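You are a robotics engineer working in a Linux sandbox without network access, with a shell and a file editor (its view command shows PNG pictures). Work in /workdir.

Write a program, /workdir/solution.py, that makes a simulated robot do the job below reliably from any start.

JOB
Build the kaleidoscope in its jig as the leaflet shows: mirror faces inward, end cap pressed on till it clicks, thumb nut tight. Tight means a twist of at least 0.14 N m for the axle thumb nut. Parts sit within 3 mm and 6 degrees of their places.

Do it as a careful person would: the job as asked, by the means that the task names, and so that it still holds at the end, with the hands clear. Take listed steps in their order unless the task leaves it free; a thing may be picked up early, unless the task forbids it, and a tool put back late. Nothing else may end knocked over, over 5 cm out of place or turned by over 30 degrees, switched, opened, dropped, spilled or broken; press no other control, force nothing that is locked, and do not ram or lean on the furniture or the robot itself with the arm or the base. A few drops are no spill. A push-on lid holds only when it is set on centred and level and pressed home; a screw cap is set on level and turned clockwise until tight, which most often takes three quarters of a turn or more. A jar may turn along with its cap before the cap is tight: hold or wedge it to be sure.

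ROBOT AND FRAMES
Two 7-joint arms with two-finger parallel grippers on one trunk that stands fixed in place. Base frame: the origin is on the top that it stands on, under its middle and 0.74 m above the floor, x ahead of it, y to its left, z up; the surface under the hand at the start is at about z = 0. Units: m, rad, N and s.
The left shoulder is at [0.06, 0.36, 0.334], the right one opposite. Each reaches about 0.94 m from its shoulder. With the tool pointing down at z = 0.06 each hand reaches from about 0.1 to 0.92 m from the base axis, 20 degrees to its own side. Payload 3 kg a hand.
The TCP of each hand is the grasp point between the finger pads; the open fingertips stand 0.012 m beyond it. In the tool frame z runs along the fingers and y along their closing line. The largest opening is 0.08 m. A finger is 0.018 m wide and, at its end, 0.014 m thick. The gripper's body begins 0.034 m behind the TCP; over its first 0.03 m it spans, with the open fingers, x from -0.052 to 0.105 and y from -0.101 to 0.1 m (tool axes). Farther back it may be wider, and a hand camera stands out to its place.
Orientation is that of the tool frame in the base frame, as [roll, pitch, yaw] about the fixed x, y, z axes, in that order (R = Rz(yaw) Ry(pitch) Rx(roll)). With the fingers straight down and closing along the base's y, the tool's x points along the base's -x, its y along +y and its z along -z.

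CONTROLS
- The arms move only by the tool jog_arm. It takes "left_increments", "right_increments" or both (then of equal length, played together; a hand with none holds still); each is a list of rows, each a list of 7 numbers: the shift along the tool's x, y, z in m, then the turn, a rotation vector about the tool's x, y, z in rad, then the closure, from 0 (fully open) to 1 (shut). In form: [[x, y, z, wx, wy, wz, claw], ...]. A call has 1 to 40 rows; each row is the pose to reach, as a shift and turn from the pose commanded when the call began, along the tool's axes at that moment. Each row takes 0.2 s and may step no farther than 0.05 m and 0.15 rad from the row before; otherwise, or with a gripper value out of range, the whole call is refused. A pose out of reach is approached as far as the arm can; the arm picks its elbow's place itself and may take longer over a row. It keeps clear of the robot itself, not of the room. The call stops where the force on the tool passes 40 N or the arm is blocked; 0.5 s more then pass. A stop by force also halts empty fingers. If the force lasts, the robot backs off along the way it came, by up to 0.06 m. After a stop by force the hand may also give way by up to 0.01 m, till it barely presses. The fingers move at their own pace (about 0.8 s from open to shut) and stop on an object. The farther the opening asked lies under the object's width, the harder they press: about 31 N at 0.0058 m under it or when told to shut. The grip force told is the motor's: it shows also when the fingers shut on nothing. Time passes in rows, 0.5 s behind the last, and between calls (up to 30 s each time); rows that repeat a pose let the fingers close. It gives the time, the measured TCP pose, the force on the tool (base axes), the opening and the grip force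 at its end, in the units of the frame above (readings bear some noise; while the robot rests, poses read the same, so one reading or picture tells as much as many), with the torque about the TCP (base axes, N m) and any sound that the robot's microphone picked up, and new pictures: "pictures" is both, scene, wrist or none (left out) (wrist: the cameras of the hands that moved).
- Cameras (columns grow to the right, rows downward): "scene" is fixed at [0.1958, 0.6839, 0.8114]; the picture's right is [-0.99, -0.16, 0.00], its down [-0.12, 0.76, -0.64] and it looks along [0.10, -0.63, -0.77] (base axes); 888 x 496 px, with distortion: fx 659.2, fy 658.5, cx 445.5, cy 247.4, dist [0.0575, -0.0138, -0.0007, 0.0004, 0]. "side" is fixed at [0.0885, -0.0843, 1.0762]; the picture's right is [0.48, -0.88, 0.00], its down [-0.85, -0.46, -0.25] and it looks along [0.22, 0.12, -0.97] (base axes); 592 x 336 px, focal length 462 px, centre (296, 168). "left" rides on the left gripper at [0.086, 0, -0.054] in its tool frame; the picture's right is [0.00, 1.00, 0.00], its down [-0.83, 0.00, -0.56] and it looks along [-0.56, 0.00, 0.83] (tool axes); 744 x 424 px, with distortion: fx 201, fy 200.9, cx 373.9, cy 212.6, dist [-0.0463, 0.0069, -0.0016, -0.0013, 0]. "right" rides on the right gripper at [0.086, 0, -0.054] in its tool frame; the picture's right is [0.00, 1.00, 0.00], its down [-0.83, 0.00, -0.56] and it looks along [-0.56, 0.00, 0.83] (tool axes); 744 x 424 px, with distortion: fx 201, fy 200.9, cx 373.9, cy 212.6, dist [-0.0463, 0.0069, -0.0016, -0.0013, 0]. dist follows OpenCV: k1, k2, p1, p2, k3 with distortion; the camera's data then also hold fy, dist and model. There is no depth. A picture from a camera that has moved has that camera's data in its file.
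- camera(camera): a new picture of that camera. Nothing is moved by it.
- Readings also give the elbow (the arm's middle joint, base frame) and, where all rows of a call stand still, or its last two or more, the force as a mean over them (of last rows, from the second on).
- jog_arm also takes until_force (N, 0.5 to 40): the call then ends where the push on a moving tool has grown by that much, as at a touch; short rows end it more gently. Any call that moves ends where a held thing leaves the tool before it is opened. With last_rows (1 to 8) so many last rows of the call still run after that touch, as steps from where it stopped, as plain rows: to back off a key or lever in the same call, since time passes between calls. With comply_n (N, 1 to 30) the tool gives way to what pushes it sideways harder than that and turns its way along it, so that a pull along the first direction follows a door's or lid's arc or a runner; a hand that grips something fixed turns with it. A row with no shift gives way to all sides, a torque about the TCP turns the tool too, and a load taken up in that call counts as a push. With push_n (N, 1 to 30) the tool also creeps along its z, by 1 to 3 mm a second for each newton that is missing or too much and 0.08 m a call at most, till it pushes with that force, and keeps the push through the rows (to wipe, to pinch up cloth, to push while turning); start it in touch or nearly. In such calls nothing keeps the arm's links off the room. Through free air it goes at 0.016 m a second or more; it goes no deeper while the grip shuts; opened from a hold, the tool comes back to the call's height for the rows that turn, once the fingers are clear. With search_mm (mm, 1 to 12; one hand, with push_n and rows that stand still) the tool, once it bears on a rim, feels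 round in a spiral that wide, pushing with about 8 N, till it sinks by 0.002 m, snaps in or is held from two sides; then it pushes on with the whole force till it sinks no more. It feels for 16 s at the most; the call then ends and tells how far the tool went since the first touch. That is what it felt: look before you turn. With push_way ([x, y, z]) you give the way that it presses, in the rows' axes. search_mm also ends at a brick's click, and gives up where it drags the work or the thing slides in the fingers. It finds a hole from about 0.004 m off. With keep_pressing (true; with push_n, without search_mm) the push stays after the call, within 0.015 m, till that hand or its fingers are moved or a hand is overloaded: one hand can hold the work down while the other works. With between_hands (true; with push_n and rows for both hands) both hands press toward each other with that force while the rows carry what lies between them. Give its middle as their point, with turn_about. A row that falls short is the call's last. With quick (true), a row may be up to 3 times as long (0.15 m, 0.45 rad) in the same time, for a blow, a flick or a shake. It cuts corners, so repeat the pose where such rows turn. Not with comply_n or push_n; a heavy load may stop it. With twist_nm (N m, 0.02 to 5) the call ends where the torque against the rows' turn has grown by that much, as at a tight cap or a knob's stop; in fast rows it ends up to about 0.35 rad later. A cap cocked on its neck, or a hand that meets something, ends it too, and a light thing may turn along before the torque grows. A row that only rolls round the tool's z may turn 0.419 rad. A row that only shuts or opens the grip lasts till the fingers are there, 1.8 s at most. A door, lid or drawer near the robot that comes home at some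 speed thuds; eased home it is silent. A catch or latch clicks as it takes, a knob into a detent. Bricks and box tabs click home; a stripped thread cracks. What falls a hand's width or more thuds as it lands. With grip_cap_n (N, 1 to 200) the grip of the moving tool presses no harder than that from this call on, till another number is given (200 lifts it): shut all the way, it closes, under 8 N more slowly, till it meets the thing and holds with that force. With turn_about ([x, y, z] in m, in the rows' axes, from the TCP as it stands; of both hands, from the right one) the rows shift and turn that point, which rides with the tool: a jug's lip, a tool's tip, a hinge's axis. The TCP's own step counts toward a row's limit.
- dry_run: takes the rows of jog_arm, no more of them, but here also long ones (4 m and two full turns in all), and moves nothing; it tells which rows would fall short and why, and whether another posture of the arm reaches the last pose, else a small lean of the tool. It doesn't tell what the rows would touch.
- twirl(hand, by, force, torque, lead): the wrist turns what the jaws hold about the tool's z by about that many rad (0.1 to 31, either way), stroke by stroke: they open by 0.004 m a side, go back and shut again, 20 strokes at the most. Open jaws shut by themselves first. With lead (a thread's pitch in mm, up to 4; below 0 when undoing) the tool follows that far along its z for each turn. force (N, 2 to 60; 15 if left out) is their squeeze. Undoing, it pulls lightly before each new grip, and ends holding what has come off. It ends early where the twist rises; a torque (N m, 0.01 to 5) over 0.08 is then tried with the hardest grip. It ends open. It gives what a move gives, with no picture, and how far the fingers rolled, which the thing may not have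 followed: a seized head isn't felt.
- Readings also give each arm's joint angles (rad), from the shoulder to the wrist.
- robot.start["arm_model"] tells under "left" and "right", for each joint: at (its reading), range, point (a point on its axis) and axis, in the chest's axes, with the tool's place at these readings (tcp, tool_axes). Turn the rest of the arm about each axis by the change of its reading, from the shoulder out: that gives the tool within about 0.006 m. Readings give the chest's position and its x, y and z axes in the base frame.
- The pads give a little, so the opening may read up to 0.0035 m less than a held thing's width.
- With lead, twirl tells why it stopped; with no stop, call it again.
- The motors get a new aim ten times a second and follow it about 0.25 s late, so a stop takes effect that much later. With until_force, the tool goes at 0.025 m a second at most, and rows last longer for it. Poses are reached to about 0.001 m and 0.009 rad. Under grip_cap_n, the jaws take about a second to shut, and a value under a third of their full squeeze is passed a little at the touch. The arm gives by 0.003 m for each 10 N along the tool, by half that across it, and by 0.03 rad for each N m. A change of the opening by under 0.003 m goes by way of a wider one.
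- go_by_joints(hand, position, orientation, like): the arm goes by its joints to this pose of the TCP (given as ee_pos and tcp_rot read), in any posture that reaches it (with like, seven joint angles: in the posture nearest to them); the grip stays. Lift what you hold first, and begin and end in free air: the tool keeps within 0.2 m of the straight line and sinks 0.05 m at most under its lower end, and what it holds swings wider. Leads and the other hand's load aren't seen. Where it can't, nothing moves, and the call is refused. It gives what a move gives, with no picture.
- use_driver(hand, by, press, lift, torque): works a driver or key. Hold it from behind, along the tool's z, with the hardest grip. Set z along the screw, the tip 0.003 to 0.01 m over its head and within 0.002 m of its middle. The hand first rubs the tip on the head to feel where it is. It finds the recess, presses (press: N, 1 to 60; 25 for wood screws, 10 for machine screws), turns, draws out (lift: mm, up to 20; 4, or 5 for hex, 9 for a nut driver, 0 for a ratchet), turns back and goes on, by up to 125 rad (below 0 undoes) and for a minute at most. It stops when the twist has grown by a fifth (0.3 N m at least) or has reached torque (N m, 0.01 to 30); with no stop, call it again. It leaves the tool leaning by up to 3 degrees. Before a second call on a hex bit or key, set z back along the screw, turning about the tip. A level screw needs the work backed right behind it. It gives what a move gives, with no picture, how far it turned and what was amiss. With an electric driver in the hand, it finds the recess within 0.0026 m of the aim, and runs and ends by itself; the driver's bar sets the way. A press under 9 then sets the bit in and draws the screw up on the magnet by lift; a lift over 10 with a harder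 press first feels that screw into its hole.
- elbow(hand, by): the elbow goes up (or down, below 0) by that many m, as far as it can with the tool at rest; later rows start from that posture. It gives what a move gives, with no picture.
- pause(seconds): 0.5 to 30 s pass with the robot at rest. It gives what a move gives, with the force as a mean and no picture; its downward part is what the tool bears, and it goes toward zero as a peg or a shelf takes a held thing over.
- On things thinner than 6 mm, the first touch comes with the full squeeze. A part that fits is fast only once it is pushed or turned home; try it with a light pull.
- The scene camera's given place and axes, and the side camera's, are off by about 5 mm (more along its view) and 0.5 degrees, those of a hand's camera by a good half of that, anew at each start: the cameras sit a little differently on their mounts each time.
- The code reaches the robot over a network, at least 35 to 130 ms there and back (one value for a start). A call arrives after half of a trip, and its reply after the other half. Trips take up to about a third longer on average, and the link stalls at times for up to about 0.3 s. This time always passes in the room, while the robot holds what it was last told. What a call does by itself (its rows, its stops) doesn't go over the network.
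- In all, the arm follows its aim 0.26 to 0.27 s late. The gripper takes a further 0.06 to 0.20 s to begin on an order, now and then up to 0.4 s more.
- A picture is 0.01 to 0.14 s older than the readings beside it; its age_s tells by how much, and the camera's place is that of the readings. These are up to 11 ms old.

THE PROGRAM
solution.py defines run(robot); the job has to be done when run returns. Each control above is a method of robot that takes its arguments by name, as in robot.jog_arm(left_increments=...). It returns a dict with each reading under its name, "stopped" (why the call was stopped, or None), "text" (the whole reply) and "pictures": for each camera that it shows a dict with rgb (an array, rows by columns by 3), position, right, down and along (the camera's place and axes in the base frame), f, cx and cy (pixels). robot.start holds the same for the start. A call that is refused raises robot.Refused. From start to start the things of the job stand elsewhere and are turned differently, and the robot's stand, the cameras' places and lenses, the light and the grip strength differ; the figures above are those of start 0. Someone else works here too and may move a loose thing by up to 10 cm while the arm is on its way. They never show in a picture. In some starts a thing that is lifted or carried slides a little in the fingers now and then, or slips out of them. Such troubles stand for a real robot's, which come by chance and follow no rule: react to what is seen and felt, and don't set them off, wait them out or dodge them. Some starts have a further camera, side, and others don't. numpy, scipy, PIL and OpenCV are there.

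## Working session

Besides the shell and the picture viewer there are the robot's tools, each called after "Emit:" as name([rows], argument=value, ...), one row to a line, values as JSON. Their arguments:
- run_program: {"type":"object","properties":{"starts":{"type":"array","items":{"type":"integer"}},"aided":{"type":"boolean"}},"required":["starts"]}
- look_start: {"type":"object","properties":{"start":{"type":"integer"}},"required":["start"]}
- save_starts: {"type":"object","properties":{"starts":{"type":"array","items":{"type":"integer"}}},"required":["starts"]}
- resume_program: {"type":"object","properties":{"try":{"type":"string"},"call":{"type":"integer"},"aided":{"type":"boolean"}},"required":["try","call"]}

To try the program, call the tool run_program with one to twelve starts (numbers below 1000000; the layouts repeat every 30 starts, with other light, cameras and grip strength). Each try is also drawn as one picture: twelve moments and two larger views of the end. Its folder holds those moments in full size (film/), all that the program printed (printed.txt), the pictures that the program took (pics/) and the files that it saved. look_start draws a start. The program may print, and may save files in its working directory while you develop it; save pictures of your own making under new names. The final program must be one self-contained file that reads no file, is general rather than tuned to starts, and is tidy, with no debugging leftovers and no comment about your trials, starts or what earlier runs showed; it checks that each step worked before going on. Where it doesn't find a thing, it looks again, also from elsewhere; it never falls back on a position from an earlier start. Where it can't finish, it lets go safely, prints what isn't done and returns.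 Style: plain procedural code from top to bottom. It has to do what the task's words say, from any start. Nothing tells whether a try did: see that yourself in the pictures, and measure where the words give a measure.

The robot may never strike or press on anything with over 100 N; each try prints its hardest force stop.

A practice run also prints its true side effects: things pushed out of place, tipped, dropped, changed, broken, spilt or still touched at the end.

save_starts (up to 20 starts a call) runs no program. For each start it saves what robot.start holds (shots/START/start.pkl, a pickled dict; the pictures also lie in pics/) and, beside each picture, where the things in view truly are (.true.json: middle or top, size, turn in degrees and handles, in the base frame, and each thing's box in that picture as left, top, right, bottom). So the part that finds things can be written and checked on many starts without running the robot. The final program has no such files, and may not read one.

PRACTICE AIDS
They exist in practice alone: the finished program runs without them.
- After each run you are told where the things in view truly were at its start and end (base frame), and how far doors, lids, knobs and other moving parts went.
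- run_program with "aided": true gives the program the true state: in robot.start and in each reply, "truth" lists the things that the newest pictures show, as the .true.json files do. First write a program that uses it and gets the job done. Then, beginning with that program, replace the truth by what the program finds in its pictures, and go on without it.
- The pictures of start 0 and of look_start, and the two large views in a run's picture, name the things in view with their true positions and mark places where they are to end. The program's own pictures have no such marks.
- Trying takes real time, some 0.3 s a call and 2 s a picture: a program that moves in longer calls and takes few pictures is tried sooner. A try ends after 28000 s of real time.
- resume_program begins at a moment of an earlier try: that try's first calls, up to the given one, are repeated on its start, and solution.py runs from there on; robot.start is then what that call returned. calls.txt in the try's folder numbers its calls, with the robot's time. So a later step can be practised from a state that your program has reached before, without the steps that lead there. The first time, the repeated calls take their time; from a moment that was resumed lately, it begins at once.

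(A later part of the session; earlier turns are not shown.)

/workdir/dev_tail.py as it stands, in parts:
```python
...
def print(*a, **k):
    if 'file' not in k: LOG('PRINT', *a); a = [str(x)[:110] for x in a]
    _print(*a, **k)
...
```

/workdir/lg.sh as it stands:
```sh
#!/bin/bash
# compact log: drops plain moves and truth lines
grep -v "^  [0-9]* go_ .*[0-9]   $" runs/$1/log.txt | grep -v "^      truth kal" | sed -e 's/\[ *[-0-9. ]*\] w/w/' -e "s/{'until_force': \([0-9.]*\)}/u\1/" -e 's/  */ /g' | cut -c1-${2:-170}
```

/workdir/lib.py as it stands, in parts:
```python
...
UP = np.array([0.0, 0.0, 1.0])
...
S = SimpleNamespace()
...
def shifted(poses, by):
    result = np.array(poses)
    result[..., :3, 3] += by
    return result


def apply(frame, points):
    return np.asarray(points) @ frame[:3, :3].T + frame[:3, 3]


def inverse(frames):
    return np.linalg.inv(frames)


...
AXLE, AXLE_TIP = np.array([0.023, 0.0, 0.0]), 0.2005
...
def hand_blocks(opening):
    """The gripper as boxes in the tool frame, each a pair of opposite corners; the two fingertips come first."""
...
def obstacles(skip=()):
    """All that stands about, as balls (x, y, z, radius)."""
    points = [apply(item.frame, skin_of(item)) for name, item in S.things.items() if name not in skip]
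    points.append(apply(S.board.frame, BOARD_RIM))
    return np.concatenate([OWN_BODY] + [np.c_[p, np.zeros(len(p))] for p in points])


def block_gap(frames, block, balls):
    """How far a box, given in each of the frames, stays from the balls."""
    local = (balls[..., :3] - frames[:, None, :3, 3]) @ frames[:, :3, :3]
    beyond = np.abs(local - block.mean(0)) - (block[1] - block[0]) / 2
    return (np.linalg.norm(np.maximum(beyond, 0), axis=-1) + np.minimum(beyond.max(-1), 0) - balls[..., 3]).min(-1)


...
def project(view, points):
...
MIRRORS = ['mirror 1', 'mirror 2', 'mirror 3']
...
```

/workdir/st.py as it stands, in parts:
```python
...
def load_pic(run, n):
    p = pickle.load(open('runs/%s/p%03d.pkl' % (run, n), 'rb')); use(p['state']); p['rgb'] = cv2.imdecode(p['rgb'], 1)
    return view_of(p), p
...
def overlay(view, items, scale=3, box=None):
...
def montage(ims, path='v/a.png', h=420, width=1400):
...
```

```bash
cd /workdir; for s in 1 2 3 4 5 6 7 9 10 11 12 13; do echo $s $(tail -1 runs/032_start$s/log.txt) $(grep -c REFUSED runs/032_start$s/log.txt); done; ./lg.sh 032_start10 200 | awk '/STEP mirror 2/,0' | head -60
```

```text
1 END real 1112 cpu 198 2
2 END real 1283 cpu 30 0
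3 END real 862 cpu 49 5
4 END real 533 cpu 42 0
5 END real 509 cpu 51 26
6 END real 567 cpu 16 0
7 END real 1240 cpu 26 6
9 END real 103 cpu 9 0
10 END real 334 cpu 10 0
11 END real 2473 cpu 39 1
12 END real 1684 cpu 336 0
13 END real 1026 cpu 42 31
=== STEP mirror 2 after call 43
> pick mirror 2
 44 jog t64/140 [333.6 21.2 186.5] w44.5 F [-0.2, -0.1, 0.1] 0.02 
 48 PIC 12
 fit mirror 0.96 141 moved [ 0.09 0.21 -0.18 0.13 -0.74 -0.21] at [298.51 215.91 138.02] 
 49 jog t71/150 [298.8 215.3 166.9] w44.5 F [0.7, -0.4, 0.4] 0.02 u4 
 50 PIC 13
 fit mirror 0.97 183 moved [-2.29 -0.2 0.02 -0.07 -0.14 -0.51] at [296.22 215.72 138.01] 
 51 jog t73/154 [297.1 215.5 139.5] w44.5 F [0.1, -0.2, -0.6] 0.03 u4 
 52 jog t75/157 [297.2 215.5 139.5] w31.3 F [0.4, 1.1, 0.3] -0.02 
 53 jog t79/165 [296.4 216.6 199.5] w31.3 F [0.3, 0.2, 0.7] 0.02 u10 
> carry_to_seat mirror 2 0.125
> line_up 0.111
 59 PIC 14
 truth mirror strip [0.314, 0.01, 0.198] 151.0 1 [0.137, 0.259]
 fit mirror 0.88 263 moved [ 0.48 -0.78 0.59 0.28 -1.49 -0.31] at [313.49 11.64 262.41] 
 fit barrel 0.91 82 moved [ 0.27 0.71 0. 0. 0. -0.31] at [320.27 21.96 0. ] 
 60 jog t88/183 [315. 11.3 249.1] w31.3 F [0.5, 0.0, -0.1] 0.0 u3 
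 61 jog t89/186 [314.6 11.4 245. ] w31.3 F [-0.7, 0.0, 0.2] 0.0 u2.5 STOP stopped in row 4 (right hand): touch
 62 jog t90/190 [315. 10.8 260.7] w31.3 F [0.1, -0.2, -0.3] -0.01 u8 
> line_up 0.111
 63 PIC 15
 truth mirror strip [0.315, 0.011, 0.196] 151.0 1 [0.135, 0.257]
 fit mirror 0.88 263 moved [ 0.22 0.05 0.09 -0.05 -0.22 -0.51] at [314.53 11.45 259.92] 
 fit barrel 0.92 85 moved [ 0.18 0.04 0. 0. 0. -0.43] at [320.44 21.99 0. ] 
 64 jog t92/193 [316. 11.7 248.6] w31.3 F [-0.5, 0.0, 1.0] 0.0 u3 
 68 jog t96/202 [315.4 12.4 245. ] w31.3 F [-0.4, -0.3, 0.0] 0.01 u2.5 STOP stopped in row 4 (right hand): touch
 69 jog t97/206 [315.1 12.5 260.6] w31.3 F [-1.2, 0.2, 0.3] -0.02 u8 
> line_up 0.111
 70 PIC 16
 truth mirror strip [0.315, 0.013, 0.196] 151.0 1 [0.135, 0.257]
 fit mirror 0.90 263 moved [ 0.17 -0.12 -0.17 -0.02 -0.01 0.76] at [314.44 13.06 259.66] 
 fit barrel 0.90 87 moved [-0.4 0.01 0. 0. 0. -0.25] at [320.05 22.01 0. ] 
 71 jog t99/211 [315.7 13.2 248.8] w31.3 F [0.1, -0.7, -0.1] 0.02 u3 
 75 jog t102/222 [315.6 13.1 244.4] w31.3 F [0.4, -0.9, 1.2] -0.01 u2.5 STOP stopped in row 5 (right hand): touch
 76 jog t104/226 [315.1 12.8 260.1] w31.3 F [-0.8, 1.2, -0.3] -0.03 u8 
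> line_up 0.111
 77 PIC 17
 truth mirror strip [0.316, 0.014, 0.195] 150.0 1 [0.134, 0.256]
 fit mirror 0.89 275 moved [ 0.02 0.05 -0.16 0.01 0.05 -0.5 ] at [314.49 13.34 258.99] 
 fit barrel 0.87 89 moved [0.3 0.18 0. 0. 0. 0.06] at [320.35 22.18 0. ] 
 78 jog t106/233 [317. 12.9 249.2] w31.3 F [-0.1, 0.3, 0.3] 0.0 u3 
 80 jog t108/241 [316.8 13.4 244.7] w31.3 F [-0.3, 1.1, -0.1] 0.0 u2.5 STOP stopped in row 5 (right hand): touch
 81 jog t110/246 [316.3 13.3 260. ] w31.3 F [-0.5, 0.2, 0.6] 0.03 u8 
> line_up 0.111
 82 PIC 18
 truth mirror strip [0.317, 0.014, 0.195] 150.0 1 [0.134, 0.256]
 fit mirror 0.89 262 moved [-0.41 -0.08 0.23 0.12 -0.28 0.4 ] at [315.82 14.23 259.12] 
 fit barrel 0.89 87 moved [ 0.01 -0.06 0. 0. 0. -0.1 ] at [320.36 22.13 0. ] 
 83 jog t111/252 [315.6 12.9 247.7] w31.3 F [0.3, 0.5, -0.6] 0.02 u3 
 87 jog t116/264 [315.6 14.4 233.2] w31.3 F [-0.3, 0.0, -0.1] 0.0 u2.5 
 88 jog t121/281 [314.8 15.2 150.6] w31.4 F [-0.9, 1.7, 3.0] -0.09 u5 STOP stopped in row 23 (right hand): touch
 89 jog t122/285 [313.7 15.2 151.3] w31.3 F [-0.3, 2.2, 2.2] -0.07 u8 
 90 jog t124/290 [314.4 14.1 151.4] w42.5 F [0.8, -0.4, 0.1] -0.01 
 91 jog t126/293 [315. 15.1 197.9] w42.5 F [0.2, -0.1, -0.4] 0.0 u12 
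> seen_in_seat mirror 2
 92 PIC 19
 fit mirror 0.76 40 moved [-1.2 -1.76 0.99 0. 0. 0. ] at [313.63 14.39 137.99] 
=== STEP mirror 3 after call 92
> pick mirror 3
```

```bash
cd /workdir && ./lg.sh 032_start10 200 | awk '/STEP mirror 3/,0' | head -16; grep -B8 -A3 "slipped" runs/032_start6/log.txt | cut -c1-250;  grep -B6 -A3 "slipped" runs/032_start11/log.txt | cut -c1-250; grep -B6 -A3 "slipped" runs/032_start13/log.txt | cut -c1-250
```

```text
=== STEP mirror 3 after call 92
> pick mirror 3
 93 jog t128/296 [315. 15.1 197.8] w44.4 F [-1.0, 0.0, 0.4] -0.03 
 97 PIC 20
 fit mirror 0.96 141 moved [-0.57 0.29 -0.13 0. -0.56 0.27] at [297.83 280.98 138.07] 
 98 jog t136/306 [297.7 280.1 166.4] w44.4 F [0.5, -0.2, 0.5] 0.0 u4 
 99 PIC 21
 fit mirror 0.95 185 moved [-2.02 -0.36 0.09 0.08 -0.3 -0.6 ] at [295.8 280.61 138.14] 
 100 jog t138/310 [295.3 280.2 139.1] w44.4 F [0.3, 0.1, -0.6] -0.02 u4 
 101 jog t140/315 [295.2 280.2 139. ] w31.4 F [0.3, 0.8, 0.2] 0.01 
 102 jog t142/321 [296.6 281.6 173.3] w0.0 F [-0.8, 0.4, 0.2] 0.01 u10 STOP stopped in row 9 (right hand): the held thing left the tool
PRINT mirror 3: the part has slipped out of the fingers
> recover
 103 jog t144/323 [296.6 281.6 173.4] w0.0 F [-0.2, 0.6, 0.5] 0.0 
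 104 jog t146/326 [296.6 281.6 173.3] w40.0 F [-0.1, 0.5, -0.2] 0.0 
> pick mirror 3
  102 jog t170/343 [ 428.7 -411.9   73.4] [-0.35  0.2   0.17  2.59  0.17  0.68  0.27] w38.3 F [0.3, 0.1, -0.6] -0.01 {'until_force': 4}  
  103 PIC 20
    fit cap 0.99 125 moved [ 0.01  0.13  0.    0.    0.   -0.08] at [ 426.34 -410.95   12.  ] 
  104 jog t172/348 [ 428.5 -411.2   45.1] [-0.35  0.29  0.16  2.58  0.17  0.61  0.26] w38.3 F [0.6, 0.9, 0.4] 0.02 {'until_force': 4}  
  105 jog t174/351 [ 428.5 -411.2   45.2] [-0.35  0.29  0.16  2.58  0.17  0.61  0.26] w25.3 F [0.8, -0.5, 0.1] 0.0   
  106 jog t178/358 [ 427.8 -411.9  105.7] [-0.35  0.1   0.16  2.6   0.18  0.77  0.27] w25.3 F [0.0, 0.6, -1.1] 0.0 {'until_force': 10}  
> carry_to_seat cap 0.09
  107 go_ t180/363 [ 444.  -243.   195.2] [ 0.13 -0.14  0.19  2.6  -0.09  0.82 -0.65] w0.0 F [0.1, -0.1, -0.2] 0.01  {'heard': 'thud'} 
PRINT cap: the part has slipped out of the fingers
> recover
  108 jog t181/364 [ 444.1 -242.9  195.3] [ 0.13 -0.14  0.19  2.6  -0.09  0.82 -0.64] w0.0 F [-0.1, -0.4, 0.2] 0.0   STOP stopped in row 1 (right hand): the held thing left the tool
  109 jog t183/366 [ 444.1 -242.9  195.3] [ 0.13 -0.14  0.19  2.6  -0.09  0.82 -0.64] w40.0 F [-0.6, -0.5, 0.2] -0.01   
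PRINT green wheel: the arm has no room for a straight move
> recover
  238 jog t412/759 [ 229.6 -250.8   30.1] [ 0.32  0.26 -0.08  2.87 -2.3  -0.03 -1.74] w15.3 F [0.1, 0.3, 0.5] -0.02   
  239 jog t413/763 [ 229.9 -250.5   50.4] [ 0.87  0.19 -0.61  2.9  -2.2  -0.13 -1.83] w15.3 F [0.0, 0.7, 0.2] 0.0 {'until_force': 12}  
> carry_to_seat green wheel 0.05050000000000002
  240 go_ t416/768 [ 230.1 -249.6  100.2] [ 1.89  0.13 -1.46  2.82 -2.73 -0.33 -1.11] w0.0 F [0.5, 0.5, 0.1] 0.0   
PRINT green wheel: the part has slipped out of the fingers
> recover
  241 jog t417/769 [ 230.2 -249.5  100.2] [ 1.89  0.13 -1.46  2.82 -2.73 -0.33 -1.11] w0.0 F [0.0, 0.0, 0.7] 0.01   STOP stopped in row 1 (right hand): the held thing left the tool
  242 jog t419/771 [ 230.2 -249.5  100.2] [ 1.89  0.13 -1.46  2.82 -2.73 -0.33 -1.11] w39.9 F [0.2, -0.3, -0.1] 0.03   
  185 jog t273/563 [ 469.5 -451.8   58. ] [-0.26  0.26  0.03  2.65 -0.05  0.24 -0.21] w27.8 F [0.6, -1.0, 0.9] 0.02 {'until_force': 4}  
  186 PIC 35
    fit red wheel 0.86 165 moved [-0.15  0.14  0.    0.    0.    0.  ] at [ 470.05 -451.37   12.  ] 
  187 jog t275/567 [ 470.8 -452.    30. ] [-0.25  0.35  0.02  2.62 -0.06  0.16 -0.2 ] w27.8 F [0.5, 0.3, -0.5] 0.03 {'until_force': 4}  
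  188 jog t277/571 [ 470.8 -452.    30. ] [-0.25  0.35  0.02  2.62 -0.06  0.16 -0.2 ] w15.4 F [0.8, -0.1, 0.3] 0.02   
  189 jog t279/575 [ 470.1 -451.    57.9] [-0.26  0.26  0.03  2.64 -0.05  0.24 -0.21] w0.2 F [0.3, 0.9, 0.6] 0.0 {'until_force': 10}  STOP stopped in row 8 (right hand): the held thing left the tool
PRINT red wheel: the part has slipped out of the fingers
> recover
  190 jog t280/576 [ 470.1 -450.9   57.9] [-0.26  0.26  0.03  2.64 -0.05  0.24 -0.21] w0.2 F [-0.3, 0.3, 1.1] 0.02   
  191 jog t282/578 [ 470.1 -451.    57.8] [-0.26  0.26  0.03  2.64 -0.05  0.24 -0.21] w40.1 F [0.4, 0.2, -0.4] 0.0   
```

```bash
cd /workdir && ./lg.sh 032_start6 200 | awk '/slipped/,0' | head -60; cat > t1.py <<'E'
from st import *
ims=[]
for n in (21,22,23,24,25,26):
    v,p=load_pic('032_start6',n)
    print(n,[(t['centre'],t['yaw'],t['tilt'],t['foot_top_z']) for t in p['truth'] if 'cap' in t['name']])
    c=[t['centre'] for t in p['truth'] if 'cap' in t['name']]
    if c:
        x,y=project(v,np.array(c))[0]; r=70
        ims.append(overlay(v,[S.held or S.things['cap']] if S.held or 'cap' in S.things else [],3,(max(x-r,0),max(y-r,0),x+r,y+r)))
montage(ims,h=330)
E
python t1.py
```

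```text
PRINT cap: the part has slipped out of the fingers
> recover
 108 jog t181/364 [ 444.1 -242.9 195.3] w0.0 F [-0.1, -0.4, 0.2] 0.0 STOP stopped in row 1 (right hand): the held thing left the tool
 109 jog t183/366 [ 444.1 -242.9 195.3] w40.0 F [-0.6, -0.5, 0.2] -0.01 
> pick cap
> locate cap
 111 PIC 21
 find cap True 0.96 1 (array([ 449.32, -284.4 , 12. ]), 0)
 112 jog t188/373 [ 390.1 -264.9 246.9] w38.0 F [0.8, 0.0, -0.1] 0.04 
 114 PIC 22
 fit cap 1.00 100 moved [-0.31 0.4 0. 0. 0. 0.17] at [ 448.97 -284.04 12. ] 
 best_pose 0.98 tilt 0
 115 jog t192/381 [ 450.8 -282.9 73.3] w38.0 F [-0.4, -0.1, 0.2] 0.0 u4 
 116 PIC 23
 fit cap 0.99 125 moved [ 0.21 -0.07 0. 0. 0. 0.11] at [ 449.18 -284.09 12. ] 
 117 jog t194/384 [ 450.9 -282.7 44.9] w38.0 F [-0.7, 0.1, -0.5] 0.01 u4 
 118 jog t196/389 [ 450.9 -282.7 45.1] w25.2 F [-0.3, -0.2, 0.3] 0.01 
 119 jog t199/395 [ 451.2 -282.8 104.5] w25.2 F [-0.3, -0.5, -0.2] -0.01 u10 
> carry_to_seat cap 0.09
> line_up 0.04
 123 PIC 24
 truth brass end cap [0.362, -0.081, 0.224] -90.0 0 [0.212, 0.236]
 fit cap 0.99 97 moved [ 0.14 0.67 -0.22 -0.03 -0.06 0.23] at [369.72 -81.06 212.19] 
 fit barrel 0.71 69 moved [ 0.46 0.03 0. 0. 0. -0.13] at [370.68 -80.44 0. ] 
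 124 jog t207/413 [369.7 -79.6 194.9] w25.2 F [-0.2, -0.2, -0.5] 0.0 u3 
> line_up 0.02
 128 PIC 25
 truth brass end cap [0.362, -0.08, 0.175] -90.0 0 [0.163, 0.187]
 fit cap 1.00 83 moved [-0.02 0.24 -0.18 0.59 -0.04 0.1 ] at [369.63 -79.89 162.51] 
 fit barrel 0.69 111 moved [-0.62 0.53 0. 0. 0. -0.45] at [370.05 -79.92 0. ] 
 129 jog t212/423 [368.7 -78.5 175.1] w24.7 F [1.5, -0.5, -0.9] 0.02 u3 
 130 jog t213/427 [368.6 -78.3 172. ] w24.7 F [-0.4, 0.0, -0.3] 0.02 u3 STOP stopped in row 4 (right hand): touch
 131 jog t230/490 [368.9 -75.8 171.7] w24.4 F [0.1, -0.1, 4.0] 0.0 {'push_n': 4, 'search_mm': 3} {'the right tool went since the first touch': [0.0001, 0.0026, -0.0004]} 
 132 jog t232/498 [369.5 -75. 169.2] w24.5 F [1.4, 0.9, 0.6] 0.02 u14 STOP stopped in row 7 (right hand): touch
PRINT cap: the cap does not go home
> recover
 133 jog t233/501 [369.4 -74.9 169.3] w24.5 F [0.3, 0.3, 1.0] 0.03 
 134 jog t237/510 [367.9 -75.9 238.3] w24.5 F [0.2, 0.5, -1.5] 0.0 u12 
> carry_to_seat cap 0.09
> line_up 0.04
 138 PIC 26
 truth brass end cap [0.362, -0.079, 0.224] -105.0 6 [0.209, 0.239]
 fit cap 0.21 96 moved [-1.31 0.3 -0.07 -0.6 -2.05 1.49] at [370.37 -81.43 212.04] 
 fit cap 0.39 99 moved [ 7.63 3.1 -10.06 17.8 -3.14 -2. ] at [363.45 -75.1 202.06] 
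PRINT cap: the held part is not seen where it should be
> recover
 139 jog t242/519 [368.6 -78.8 245.8] w24.5 F [-0.1, 0.2, -0.3] 0.0 
 140 jog t243/522 [368.3 -78.8 265.5] w24.5 F [-0.6, 0.3, -1.3] -0.01 u12 
> carry_to_seat cap 0.09
> line_up 0.04
 143 PIC 27
 truth brass end cap [0.362, -0.079, 0.224] -105.0 6 [0.209, 0.239]
 fit cap 0.21 91 moved [-0.79 1.03 -0.3 -1.02 -0.89 1.35] at [369.67 -81.35 211.51] 
 fit cap 0.23 106 moved [-4.67 0.16 8.87 2.94 -7.1 0.9 ] at [372.38 -84.27 220.67] 
PRINT cap: the held part is not seen where it should be
> recover
 144 jog t247/532 [368.7 -78.5 245.3] w24.5 F [-0.2, 0.0, -1.3] 0.0 
 145 jog t249/535 [368.7 -78.4 266.1] w24.5 F [0.3, -0.5, 0.2] -0.01 u12 
> carry_to_seat cap 0.09
> line_up 0.04
21 [([0.452, -0.276, 0.024], 157.0, 0, [0.012, 0.036])]
22 [([0.452, -0.276, 0.024], 157.0, 0, [0.012, 0.036])]
23 [([0.452, -0.276, 0.024], 157.0, 0, [0.012, 0.036])]
24 [([0.362, -0.081, 0.224], -90.0, 0, [0.212, 0.236])]
25 [([0.362, -0.08, 0.175], -90.0, 0, [0.163, 0.187])]
26 [([0.362, -0.079, 0.224], -105.0, 6, [0.209, 0.239])]
```

View /workdir/v/a.png

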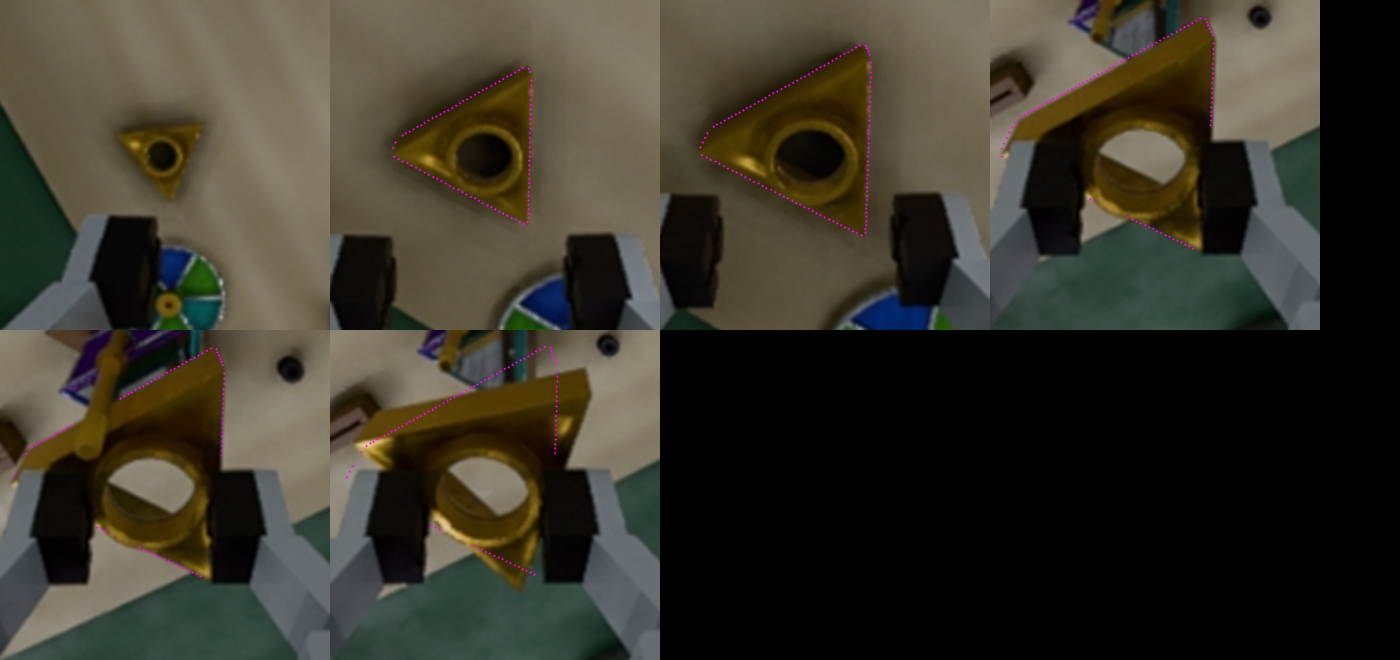

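```bash
cd /workdir && cat > t1.py <<'E'
from st import *
v,p=load_pic('032_start6',25)
print('axle tip in tool frame', [ (apply(inverse(shifted(S.tool,(z/1000-S.tool[2,3])*UP)),apply(S.things['barrel'].frame,AXLE+AXLE_TIP*UP))*1000).round(1) for z in (195,175,172,169,155)])
b=obstacles(MIRRORS)
for z in (195,185,175,172,169,160,155):
    w=shifted(S.tool,(z/1000-S.tool[2,3])*UP)[None]
    print(z,np.array([block_gap(w,bl,b)[0]*1000 for bl in hand_blocks(0.025)]))
print(S.tool, S.grip)
im=overlay(v,[S.things['barrel']],2,(150,0,600,424))
v,p=load_pic('032_start6',24)
montage([overlay(v,[S.things['barrel']],2,(150,0,600,424)),im],h=640)
E
python t1.py; cat runs/014_start0/printed.txt | head -70 | tr '\n' ';'
```

```text
axle tip in tool frame [array([ 23.3, -10.7,   2.7]), array([ 30.2, -10.7, -16.1]), array([ 31.3, -10.7, -18.9]), array([ 32.3, -10.7, -21.7]), array([ 37.1, -10.7, -34.9])]
195 [17.11  7.86 18.13  9.89 31.86 60.86 52.46 69.28 63.26]
185 [18.45  8.96 17.53  8.76 22.47 51.47 48.07 60.31 53.6 ]
175 [21.39  9.   18.96 11.29 13.08 42.08 45.5  51.71 44.08]
172 [19.52  8.64 19.48 12.12 10.27 39.27 45.13 49.24 41.27]
169 [17.9   8.13 20.05 12.98  7.5  36.45 44.96 46.83 38.45]
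160 [15.3   6.35 21.95 13.09  3.93 28.   45.64 40.07 30.  ]
155 [15.37  6.35 22.25 13.84  5.65 23.3  46.77 36.73 25.3 ]
[[ 0.82 -0.49  0.3   0.37]
 [-0.46 -0.87 -0.17 -0.08]
 [ 0.34  0.   -0.94  0.2 ]
 [ 0.    0.    0.    1.  ]] [[-0.82 -0.47  0.34 -0.01]
 [-0.5   0.87 -0.    0.  ]
 [-0.3  -0.17 -0.94  0.03]
 [ 0.    0.    0.    1.  ]]
go l [299.9 678.7 420.2] e [-0.1 -1.3  0.2] [-1. -0.  1.] F [-0.47, 0.51, -0.08] M [0.03, 0.04, -0.01] w 0.08 0.1  ;go r [343.3  68.9 299.5] e [ 0.3 -1.1 -0.5] [-2. -2. -1.] F [-0.48, 0.24, 0.09] M [-0.04, -0.02, 0.03] w 0.0804 0.0  ;0 0 [  0.7   0.6 -34.7] True;10 0 [  9.9  -0.4 -34.7] True;15 0 [ 14.2  -0.2 -34.9] True;18 0 [ 18.9   0.4 -36.3] True;21 0 [ 20.6  -1.3 -61.7] False;24 0 [ 23.3  -0.5 -61.8] False;27 0 [ 26.3  -1.3 -62.5] False;30 0 [ 29.6  -1.2 -60.7] False;33 0 [ 32.4  -0.1 -62.1] False;36 0 [ 35.2  -0.9 -61.8] False;45 0 [ 43.9  -0.4 -61.9] False;55 0 [ 55.1  -0.3 -61.6] False;65 0 [ 64.2  -0.7 -62. ] False;72 0 [ 71.1  -1.2 -61.5] False;80 0 [ 79.2  -0.9 -59.8] True;90 0 [ 90.1   0.2 -52.4] True;100 0 [100.4   0.4 -57.9] True;110 0 [110.1  -0.6 -51.2] True;-18 0 [-17.7   0.9 -35.9] True;-21 0 [-22.2   0.4 -60.4] False;-24 0 [-24.3   0.3 -60.8] False;-27 0 [-27.8   0.3 -46.1] True;-30 0 [-29.2  -0.7 -45.7] True;-33 0 [-32.6  -0.1 -45.5] True;-36 0 [-36.9   1.2 -45.5] True;-42 0 [-41.7  -1.2 -45.6] True;-48 0 [-48.2   0.8 -45.5] True;-54 0 [-53.8  -0.5 -58.5] True;-58 0 [-58.4  -1.3 -61.7] False;-40 14 [-39.4  13.7 -45.5] True;45 14 [ 43.5  15.  -60. ] False;80 14 [ 78.8  14.4 -60.6] False;-40 18 [-40.8  18.5 -46.1] True;45 18 [ 45.2  17.9 -60.7] False;80 18 [ 79.3  18.3 -61.1] False;-40 22 [-40.2  21.6 -60.9] False;45 22 [ 44.8  21.1 -60.9] False;80 22 [ 80.2  22.1 -60.7] False;23 22 [ 23.1  21.9 -61. ] False;-23 22 [-23.2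  21.6 -61.6] False;-40 27 [-40.3  26.5 -61.4] False;80 27 [ 79.1  26.8 -60.7] False;-40 -18 [-39.4 -19.1 -61.4] False;45 -18 [ 44.7 -18.5 -60.6] False;80 -18 [ 80.  -18.5 -61.5] False;   truth kaleidoscope barrel [0.318, 0.07, 0.106] -90.0 0 [0.012, 0.201];
```

View /workdir/v/a.png

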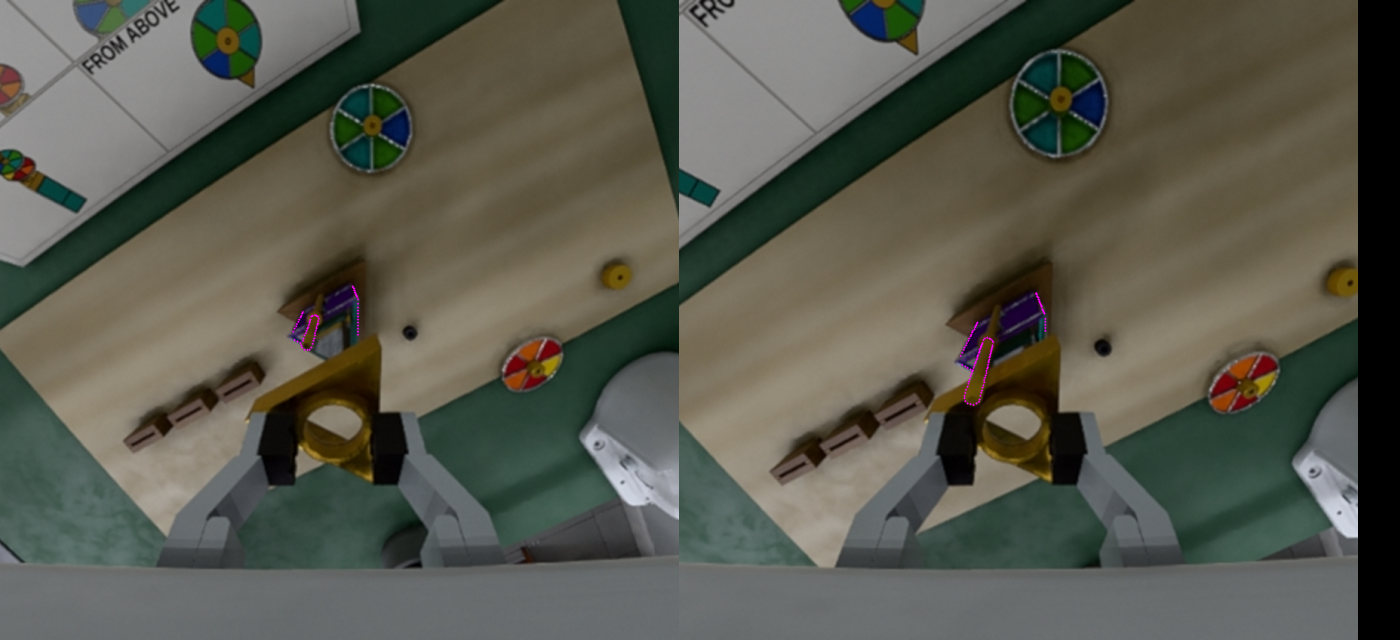

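```bash
cd /workdir && for s in 1 3 5 7 11 13; do echo "== $s"; grep REFUSED runs/032_start$s/log.txt | sed -e "s/go_by_joints {'position': //; s/'orientation': \[[^]]*\],//; s/'like': //; s/  */ /g" | cut -c1-330 | head -5; done
```

```text
== 1
 175 REFUSED go_by_joints {'hand': 'right', 'position': [0.317, -0.211, 0.085], [-1.351, 0.598, 1.505, 2.913, -1.308, 0.621, -0.703], 'orientation': [-3.142, -0.0, -1.047]} from [-0.43 0.1 0.83 2.55 -0.63 0.98 0.11] it found no way there; nothing moved
 181 REFUSED go_by_joints {'hand': 'right', 'position': [0.317, -0.211, 0.136], [-1.648, 0.687, 1.875, 2.959, -1.075, 0.759, -1.117], 'orientation': [-3.142, -0.0, -0.785]} from [-0.93 0.1 1.23 2.65 -0.62 1.09 -0.8 ] it found no way there; nothing moved
== 3
 70 REFUSED go_by_joints {'hand': 'right', 'position': [0.367, -0.016, 0.328], [-0.214, -0.096, 1.024, 2.092, 0.086, 1.44, -1.329], 'orientation': [2.814, -0.084, -1.03]} from [-0.55 0.61 1.76 1.79 -0.27 1.6 -1.89] it found no way there; nothing moved
 73 REFUSED go_by_joints {'hand': 'right', 'position': [0.319, 0.031, 0.326], [-0.134, -0.116, 1.056, 2.106, 0.174, 1.389, -1.37], 'orientation': [2.842, -0.005, -0.924]} from [-0.43 0.56 1.74 1.48 -0.22 1.85 -1.87] it found no way there; nothing moved
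 75 REFUSED go_by_joints {'hand': 'right', 'position': [0.31, 0.056, 0.373], [-0.064, -0.128, 1.016, 2.0, 0.181, 1.46, -1.363], 'orientation': [2.885, 0.008, -0.888]} from [-0.29 0.53 1.66 1.27 -0.21 1.99 -1.86] it found no way there; nothing moved
 189 REFUSED go_by_joints {'hand': 'right', 'position': [0.192, -0.335, 0.125], [-1.614, 0.278, 1.927, 2.928, 2.727, -0.519, 0.73], 'orientation': [3.142, 0.175, 0.0]} from [-0.82 0.03 1.23 2.8 1.85 0.01 0.75] it found no way there; nothing moved
 190 REFUSED go_by_joints {'hand': 'right', 'position': [0.193, -0.335, 0.076], [-0.583, 0.374, 0.814, 2.785, 2.726, -0.478, 0.649], 'orientation': [3.142, 0.349, -0.0]} from [-0.82 0.03 1.23 2.8 1.85 0.01 0.75] it found no way there; nothing moved
== 5
 111 REFUSED go_by_joints {'hand': 'right', 'position': [0.165, -0.254, 0.096], [-0.551, -0.611, 1.799, 2.856, -2.696, -0.447, -0.491], 'orientation': [2.738, 0.265, 1.218]} from [-0.35 -0.65 1.45 2.76 -1.72 0.15 0.17] it found no way there; nothing moved
 112 REFUSED go_by_joints {'hand': 'right', 'position': [0.306, -0.048, 0.207], [-0.096, -0.691, 1.146, 2.863, -1.355, 0.123, -0.296], 'orientation': [-2.566, -0.763, -0.627]} from [-0.35 -0.65 1.45 2.76 -1.72 0.15 0.17] it found no way there; nothing moved
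 115 REFUSED go_by_joints {'hand': 'right', 'position': [0.306, -0.048, 0.208], [-0.095, -0.689, 1.144, 2.863, -1.353, 0.125, -0.296], 'orientation': [-2.564, -0.762, -0.631]} from [-0.35 -0.65 1.45 2.76 -1.72 0.15 0.17] it found no way there; nothing moved
 116 REFUSED go_by_joints {'hand': 'right', 'position': [0.306, -0.048, 0.208], [-0.095, -0.689, 1.144, 2.863, -1.353, 0.125, -0.296], 'orientation': [-2.564, -0.762, -0.631]} from [-0.35 -0.65 1.45 2.76 -1.72 0.15 0.17] it found no way there; nothing moved
 117 REFUSED go_by_joints {'hand': 'right', 'position': [0.306, -0.048, 0.208], [-0.095, -0.689, 1.144, 2.863, -1.353, 0.125, -0.296], 'orientation': [-2.564, -0.762, -0.631]} from [-0.35 -0.65 1.45 2.76 -1.72 0.15 0.17] it found no way there; nothing moved
== 7
 57 REFUSED go_by_joints {'hand': 'right', 'position': [0.366, -0.019, 0.326], [-0.239, -0.104, 1.044, 2.1, 0.096, 1.44, -1.328], 'orientation': [2.808, -0.086, -1.042]} from [-0.57 0.61 1.78 1.8 -0.28 1.59 -1.87] it found no way there; nothing moved
 60 REFUSED go_by_joints {'hand': 'right', 'position': [0.316, 0.03, 0.323], [-0.162, -0.125, 1.082, 2.116, 0.186, 1.39, -1.369], 'orientation': [2.834, -0.006, -0.934]} from [-0.46 0.55 1.76 1.5 -0.22 1.83 -1.85] it found no way there; nothing moved
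 62 REFUSED go_by_joints {'hand': 'right', 'position': [0.31, 0.054, 0.369], [-0.083, -0.137, 1.032, 2.011, 0.186, 1.456, -1.36], 'orientation': [2.883, 0.003, -0.897]} from [-0.32 0.52 1.68 1.29 -0.21 1.97 -1.85] it found no way there; nothing moved
 226 REFUSED go_by_joints {'hand': 'right', 'position': [0.466, -0.427, 0.132], [-0.77, 0.041, 0.771, 2.691, 1.643, 0.072, -2.277], 'orientation': [-2.957, 0.398, -2.46]} from [-1.41 0.26 1.11 2.74 2.44 -0.36 -3.05] it found no way there; nothing moved
 228 REFUSED go_by_joints {'hand': 'right', 'position': [0.442, -0.464, 0.137], [-1.193, 0.047, 1.162, 2.695, 1.796, -0.071, -2.465], 'orientation': [-2.861, 0.306, -2.484]} from [-2.04 0.22 1.69 2.71 2.67 -0.5 -3.34] it found no way there; nothing moved
== 11
 250 REFUSED go_by_joints {'hand': 'right', 'position': [0.228, -0.25, 0.09], [-0.399, 0.122, 1.125, 2.822, 2.744, -0.289, -0.831], 'orientation': [-3.141, 0.001, 1.937]} from [ 0.11 0.06 0.64 2.66 1.78 0.3 -0.62] it found no way there; nothing moved
== 13
 54 REFUSED go_by_joints {'hand': 'right', 'position': [0.365, -0.017, 0.329], [-0.225, -0.104, 1.029, 2.091, 0.097, 1.448, -1.338], 'orientation': [2.808, -0.079, -1.032]} from [-0.55 0.61 1.76 1.78 -0.27 1.61 -1.89] it found no way there; nothing moved
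 58 REFUSED go_by_joints {'hand': 'right', 'position': [0.305, 0.062, 0.385], [-0.055, -0.138, 1.012, 1.975, 0.195, 1.486, -1.374], 'orientation': [2.89, 0.019, -0.872]} from [-0.25 0.52 1.63 1.22 -0.21 2.03 -1.86] it found no way there; nothing moved
 226 REFUSED go_by_joints {'hand': 'right', 'position': [0.409, -0.332, 0.077], [-0.021, 0.102, 0.243, 2.914, 0.62, -0.035, -0.664], 'orientation': [-3.139, 0.157, -2.88]} from [-0.72 0.19 0.74 2.88 1.67 -0.21 0.18] it found no way there; nothing moved
 294 REFUSED go_by_joints {'hand': 'right', 'position': [0.514, -0.307, 0.17], [-0.441, -0.025, 0.628, 2.649, 1.177, 0.26, -0.747], 'orientation': [2.77, 0.287, 2.909]} from [-1.39 0.34 1.16 2.71 2.31 -0.42 -0.77] it found no way there; nothing moved
 295 REFUSED go_by_joints {'hand': 'right', 'position': [0.552, -0.273, 0.222], [-0.442, -0.074, 0.622, 2.544, 1.175, 0.413, -0.747], 'orientation': [2.651, 0.329, 2.948]} from [-1.39 0.34 1.16 2.71 2.31 -0.42 -0.77] it found no way there; nothing moved
```

```bash
cd /workdir && cat > lq.sh <<'E'
#!/bin/bash
# posture log between two call numbers
awk -v a=$2 -v b=$3 '/^  [0-9]+ /{n=$1} n>=a && n<=b' runs/$1/log.txt | grep -v "truth\|fit \|best_pose\|PIC" | sed -e 's/ t[0-9]*\/[0-9]*//; s/ F \[[^]]*\] [-0-9.]*//; s/  */ /g' -e "s/{'until_force': \([0-9.]*\)}/u\1/; s/'orientation': \[[^]]*\]//; s/go_by_joints {'hand': 'right', 'position'://; s/stopped in row//" | cut -c1-150
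E
chmod +x lq.sh; ./lq.sh 032_start1 166 186; echo; ./lq.sh 032_start13 280 296; echo; ./lq.sh 032_start5 104 113; echo; ./lq.sh 032_start11 229 262
```

```text
 166 jog [394.5 -80.1 169.6] [ 0.5 -0.05 0.2 2.62 -0.01 0.54 0.98] w27.9 
 167 jog [395. -80.3 213.9] [ 0.51 -0.16 0.2 2.6 0.02 0.67 0.95] w27.9 u12 
> seen_in_seat red wheel
=== STEP spacer after call 168
> pick spacer
 169 jog [395. -80.3 213.7] [ 0.51 -0.16 0.2 2.6 0.02 0.67 0.95] w25.4 
 170 go_ [396.2 -80.2 264.7] [ 0.51 -0.26 0.19 2.54 0.04 0.82 0.93] w25.4 
 171 go_ [396.3 -80.1 314.7] [ 0.51 -0.33 0.18 2.48 0.05 0.96 0.92] w25.4 
 172 go_ [395.9 -80.7 374.4] [ 0.5 -0.39 0.18 2.37 0.06 1.13 0.92] w25.4 
 173 go_ [396. -80.5 453.8] [ 0.49 -0.41 0.17 2.19 0.06 1.33 0.91] w25.4 
 174 go_ [ 429.9 -265. 137.4] [-0.43 0.1 0.83 2.55 -0.63 0.98 0.11] w25.4 
 175 REFUSED  [0.317, -0.211, 0.085], 'like': [-1.351, 0.598, 1.505, 2.913, -1.308, 0.621, -0.703], } from [-0.43 0.1 0.83 2.55 -0.63 0.98 0.11] it fo
 176 go_ [ 430.4 -265. 186.8] [-0.41 -0.1 0.84 2.55 -0.43 1.03 -0.07] w25.4 
 177 go_ [ 430.3 -264.7 237.4] [-0.37 -0.24 0.8 2.52 -0.3 1.13 -0.22] w25.4 
 178 go_ [ 430.4 -265.3 297.8] [-0.32 -0.36 0.73 2.46 -0.23 1.26 -0.34] w25.4 
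 179 go_ [ 430.1 -265. 377.8] [-0.33 -0.47 0.7 2.33 -0.19 1.45 -0.46] w25.4 
 180 go_ [ 376.8 -330.6 127.3] [-0.93 0.1 1.23 2.65 -0.62 1.09 -0.8 ] w25.4 
 181 REFUSED  [0.317, -0.211, 0.136], 'like': [-1.648, 0.687, 1.875, 2.959, -1.075, 0.759, -1.117], } from [-0.93 0.1 1.23 2.65 -0.62 1.09 -0.8 ] it f
 182 go_ [ 316.7 -276.2 142.9] [-0.55 -0.32 1.05 2.8 0.08 0.99 -1.71] w25.4 
 183 go_ [ 317.4 -210.4 185.6] [-0.22 -0.75 0.93 2.97 0.81 0.86 -2.65] w25.4 
 184 go_ [ 316.5 -209.4 135.5] [-0.32 -0.54 1.11 2.98 0.91 0.62 -2.69] w25.4 
 185 go_ [ 317. -210.1 85.9] [-0.69 -0.27 1.5 2.96 0.95 0.34 -2.74] w25.4 

 280 jog [ 396.4 -131.6 192.3] [ 0.41 -0.18 0.19 2.68 0.07 0.65 -1.79] w15.7 u3 STOP  2 (right hand): touch
 281 jog [ 396.4 -131.6 192.3] [ 0.41 -0.18 0.19 2.68 0.07 0.65 -1.79] w27.4 
 282 jog [ 396.2 -132.6 236.8] [ 0.42 -0.28 0.18 2.65 0.08 0.79 -1.8 ] w27.4 u12 
> seen_in_seat green wheel
=== STEP nut after call 283
> pick nut
 284 jog [ 396.2 -132.6 236.8] [ 0.42 -0.28 0.18 2.65 0.08 0.79 -1.8 ] w37.5 
 285 go_ [ 395.3 -132.7 285.7] [ 0.42 -0.38 0.17 2.59 0.08 0.94 -1.81] w37.5 
 286 go_ [ 514.9 -310.3 169.6] [-0.4 -0.02 0.58 2.65 1.22 0.25 -1.3 ] w37.5 
 287 go_ [ 292.4 -470.6 86.2] [-1.38 0.33 1.15 2.71 2.33 -0.42 -0.79] w37.5 
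 289 jog [ 293.8 -470.5 55.4] [-1.1 0.36 0.9 2.73 2.13 -0.33 -0.56] w37.5 u4 
 291 jog [ 293.4 -469.7 27.4] [-0.7 0.35 0.54 2.78 1.9 -0.19 -0.26] w37.5 u4 
 292 jog [ 293.4 -469.7 27.5] [-0.7 0.35 0.54 2.78 1.9 -0.19 -0.26] w23.8 
 293 jog [ 293.4 -470. 87. ] [-1.39 0.34 1.16 2.71 2.31 -0.42 -0.77] w23.8 u10 
> carry_to_seat nut 0.031
 294 REFUSED  [0.514, -0.307, 0.17], 'like': [-0.441, -0.025, 0.628, 2.649, 1.177, 0.26, -0.747], } from [-1.39 0.34 1.16 2.71 2.31 -0.42 -0.77] it fo
 295 REFUSED  [0.552, -0.273, 0.222], 'like': [-0.442, -0.074, 0.622, 2.544, 1.175, 0.413, -0.747], } from [-1.39 0.34 1.16 2.71 2.31 -0.42 -0.77] it 
 296 REFUSED  [0.582, -0.248, 0.263], 'like': [-0.451, -0.076, 0.625, 2.443, 1.176, 0.515, -0.75], } from [-1.39 0.34 1.16 2.71 2.31 -0.42 -0.77] it f

=== STEP cap after call 104
> pick cap
 105 jog [ 312.2 -119.8 196.3] [-0.11 -0.59 1.1 2.79 0.27 0.79 1.72] w38.2 
 106 go_ [ 311.4 -119. 246.2] [-0.02 -0.7 0.97 2.74 0.27 0.96 1.67] w38.2 
 107 go_ [ 311.9 -119.6 295.8] [ 0.01 -0.78 0.87 2.67 0.25 1.11 1.62] w38.2 
 108 go_ [ 311.9 -119.6 356.6] [ 0.02 -0.83 0.78 2.56 0.21 1.27 1.58] w38.2 
 109 go_ [402.3 -82.5 334.5] [-0.16 -0.75 1.11 2.66 -0.77 0.7 0.9 ] w38.2 
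 110 go_ [306.1 -48.2 157.2] [-0.35 -0.65 1.45 2.76 -1.72 0.15 0.17] w38.2 
 111 REFUSED  [0.165, -0.254, 0.096], 'like': [-0.551, -0.611, 1.799, 2.856, -2.696, -0.447, -0.491], } from [-0.35 -0.65 1.45 2.76 -1.72 0.15 0.17] i
 112 REFUSED  [0.306, -0.048, 0.207], 'like': [-0.096, -0.691, 1.146, 2.863, -1.355, 0.123, -0.296], } from [-0.35 -0.65 1.45 2.76 -1.72 0.15 0.17] it
PRINT cap: the arm cannot get there
> recover
 113 jog [306.4 -48.1 157.3] [-0.35 -0.65 1.45 2.76 -1.72 0.15 0.17] w38.2 
> pick cap

 229 go_ [341.1 67.8 323.5] [ 0.76 -0.1 0.22 2.2 0.04 1.04 -0.27] w27.3 
 230 go_ [456.6 -9.9 245. ] [ 0.63 -0.02 0.15 2.41 -0.86 0.59 -0.58] w27.3 
 231 go_ [395.5 -79. 141.2] [ 1.29 0.06 -0.7 2.62 -1.76 0.15 -0.91] w27.3 
 232 go_ [ 228.6 -253. 89.8] [ 1.56 0.12 -1.16 2.83 -2.71 -0.29 -1.16] w27.3 
 234 jog [ 229.6 -252.5 58. ] [ 1. 0.19 -0.73 2.88 -2.32 -0.18 -1.68] w27.3 u4 
 236 jog [ 229.7 -250.9 30. ] [ 0.32 0.26 -0.08 2.87 -2.3 -0.03 -1.74] w27.3 u4 
 237 jog [ 229.6 -250.8 30.1] [ 0.32 0.26 -0.08 2.87 -2.3 -0.03 -1.74] w15.3 
PRINT green wheel: the arm has no room for a straight move
> recover
 238 jog [ 229.6 -250.8 30.1] [ 0.32 0.26 -0.08 2.87 -2.3 -0.03 -1.74] w15.3 
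 239 jog [ 229.9 -250.5 50.4] [ 0.87 0.19 -0.61 2.9 -2.2 -0.13 -1.83] w15.3 u12 
> carry_to_seat green wheel 0.05050000000000002
 240 go_ [ 230.1 -249.6 100.2] [ 1.89 0.13 -1.46 2.82 -2.73 -0.33 -1.11] w0.0 
PRINT green wheel: the part has slipped out of the fingers
> recover
 241 jog [ 230.2 -249.5 100.2] [ 1.89 0.13 -1.46 2.82 -2.73 -0.33 -1.11] w0.0 STOP  1 (right hand): the held thing left the tool
 242 jog [ 230.2 -249.5 100.2] [ 1.89 0.13 -1.46 2.82 -2.73 -0.33 -1.11] w39.9 
> pick green wheel
> locate green wheel
 243 go_ [ 409.4 -123.7 127.4] [ 1.44 0.07 -0.9 2.66 -1.86 0.26 -0.82] w39.9 
 244 go_ [ 469.9 -139.1 196.7] [ 1.46 0.01 -0.78 2.5 -0.99 0.85 -0.51] w39.9 
 245 go_ [ 340.5 -113.6 247. ] [ 0.87 -0.06 -0.07 2.33 -0.14 1.44 -0.19] w39.9 
 find green wheel True 0.86 1 (array([ 227.76, -250.32, 12. ]), 0)
 247 jog [ 340.6 -113.7 246.9] [ 0.87 -0.06 -0.07 2.33 -0.14 1.44 -0.19] w28.0 
 248 go_ [328.3 2.8 189.5] [ 0.85 0. -0.08 2.49 0.81 0.87 -0.4 ] w28.0 
 249 go_ [381.6 -84.6 126. ] [ 0.11 0.06 0.64 2.66 1.78 0.3 -0.62] w28.0 
 250 REFUSED  [0.228, -0.25, 0.09], 'like': [-0.399, 0.122, 1.125, 2.822, 2.744, -0.289, -0.831], } from [ 0.11 0.06 0.64 2.66 1.78 0.3 -0.62] it foun
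 251 go_ [ 334. -179.5 92.9] [-0.16 0.09 0.9 2.74 2.28 -0. 0.31] w28.0 
 252 go_ [ 227. -250.1 89.6] [-0.38 0.12 1.11 2.82 2.76 -0.29 1.25] w28.0 
 254 jog [ 226.7 -250.9 57.6] [ 0.15 0.19 0.7 2.87 2.38 -0.17 1.76] w28.0 u4 
 256 jog [ 226.9 -250.8 29.7] [ 0.73 0.27 0.12 2.84 2.44 -0.05 1.72] w28.0 u4 
 257 jog [ 227. -250.9 29.8] [ 0.73 0.27 0.12 2.84 2.44 -0.05 1.72] w14.7 
 258 jog [ 227.5 -251.1 90.3] [-0.29 0.1 0.98 2.81 2.84 -0.29 1.14] w14.7 u10 
> carry_to_seat green wheel 0.05050000000000002
 259 go_ [407.4 -73.3 156.6] [-0.01 0.04 0.8 2.59 1.92 0.17 1.24] w14.7 
 260 go_ [369. 84.9 268.3] [ 0.42 -0.04 0.47 2.38 0.96 0.62 1.38] w14.7 
 261 go_ [340.6 71.4 343. ] [ 0.7 -0.11 0.28 2.16 0.04 1.09 1.5 ] w14.7 
 262 go_ [341.1 71.5 293.5] [ 0.7 -0.06 0.29 2.24 0.02 0.96 1.51] w14.7 
```

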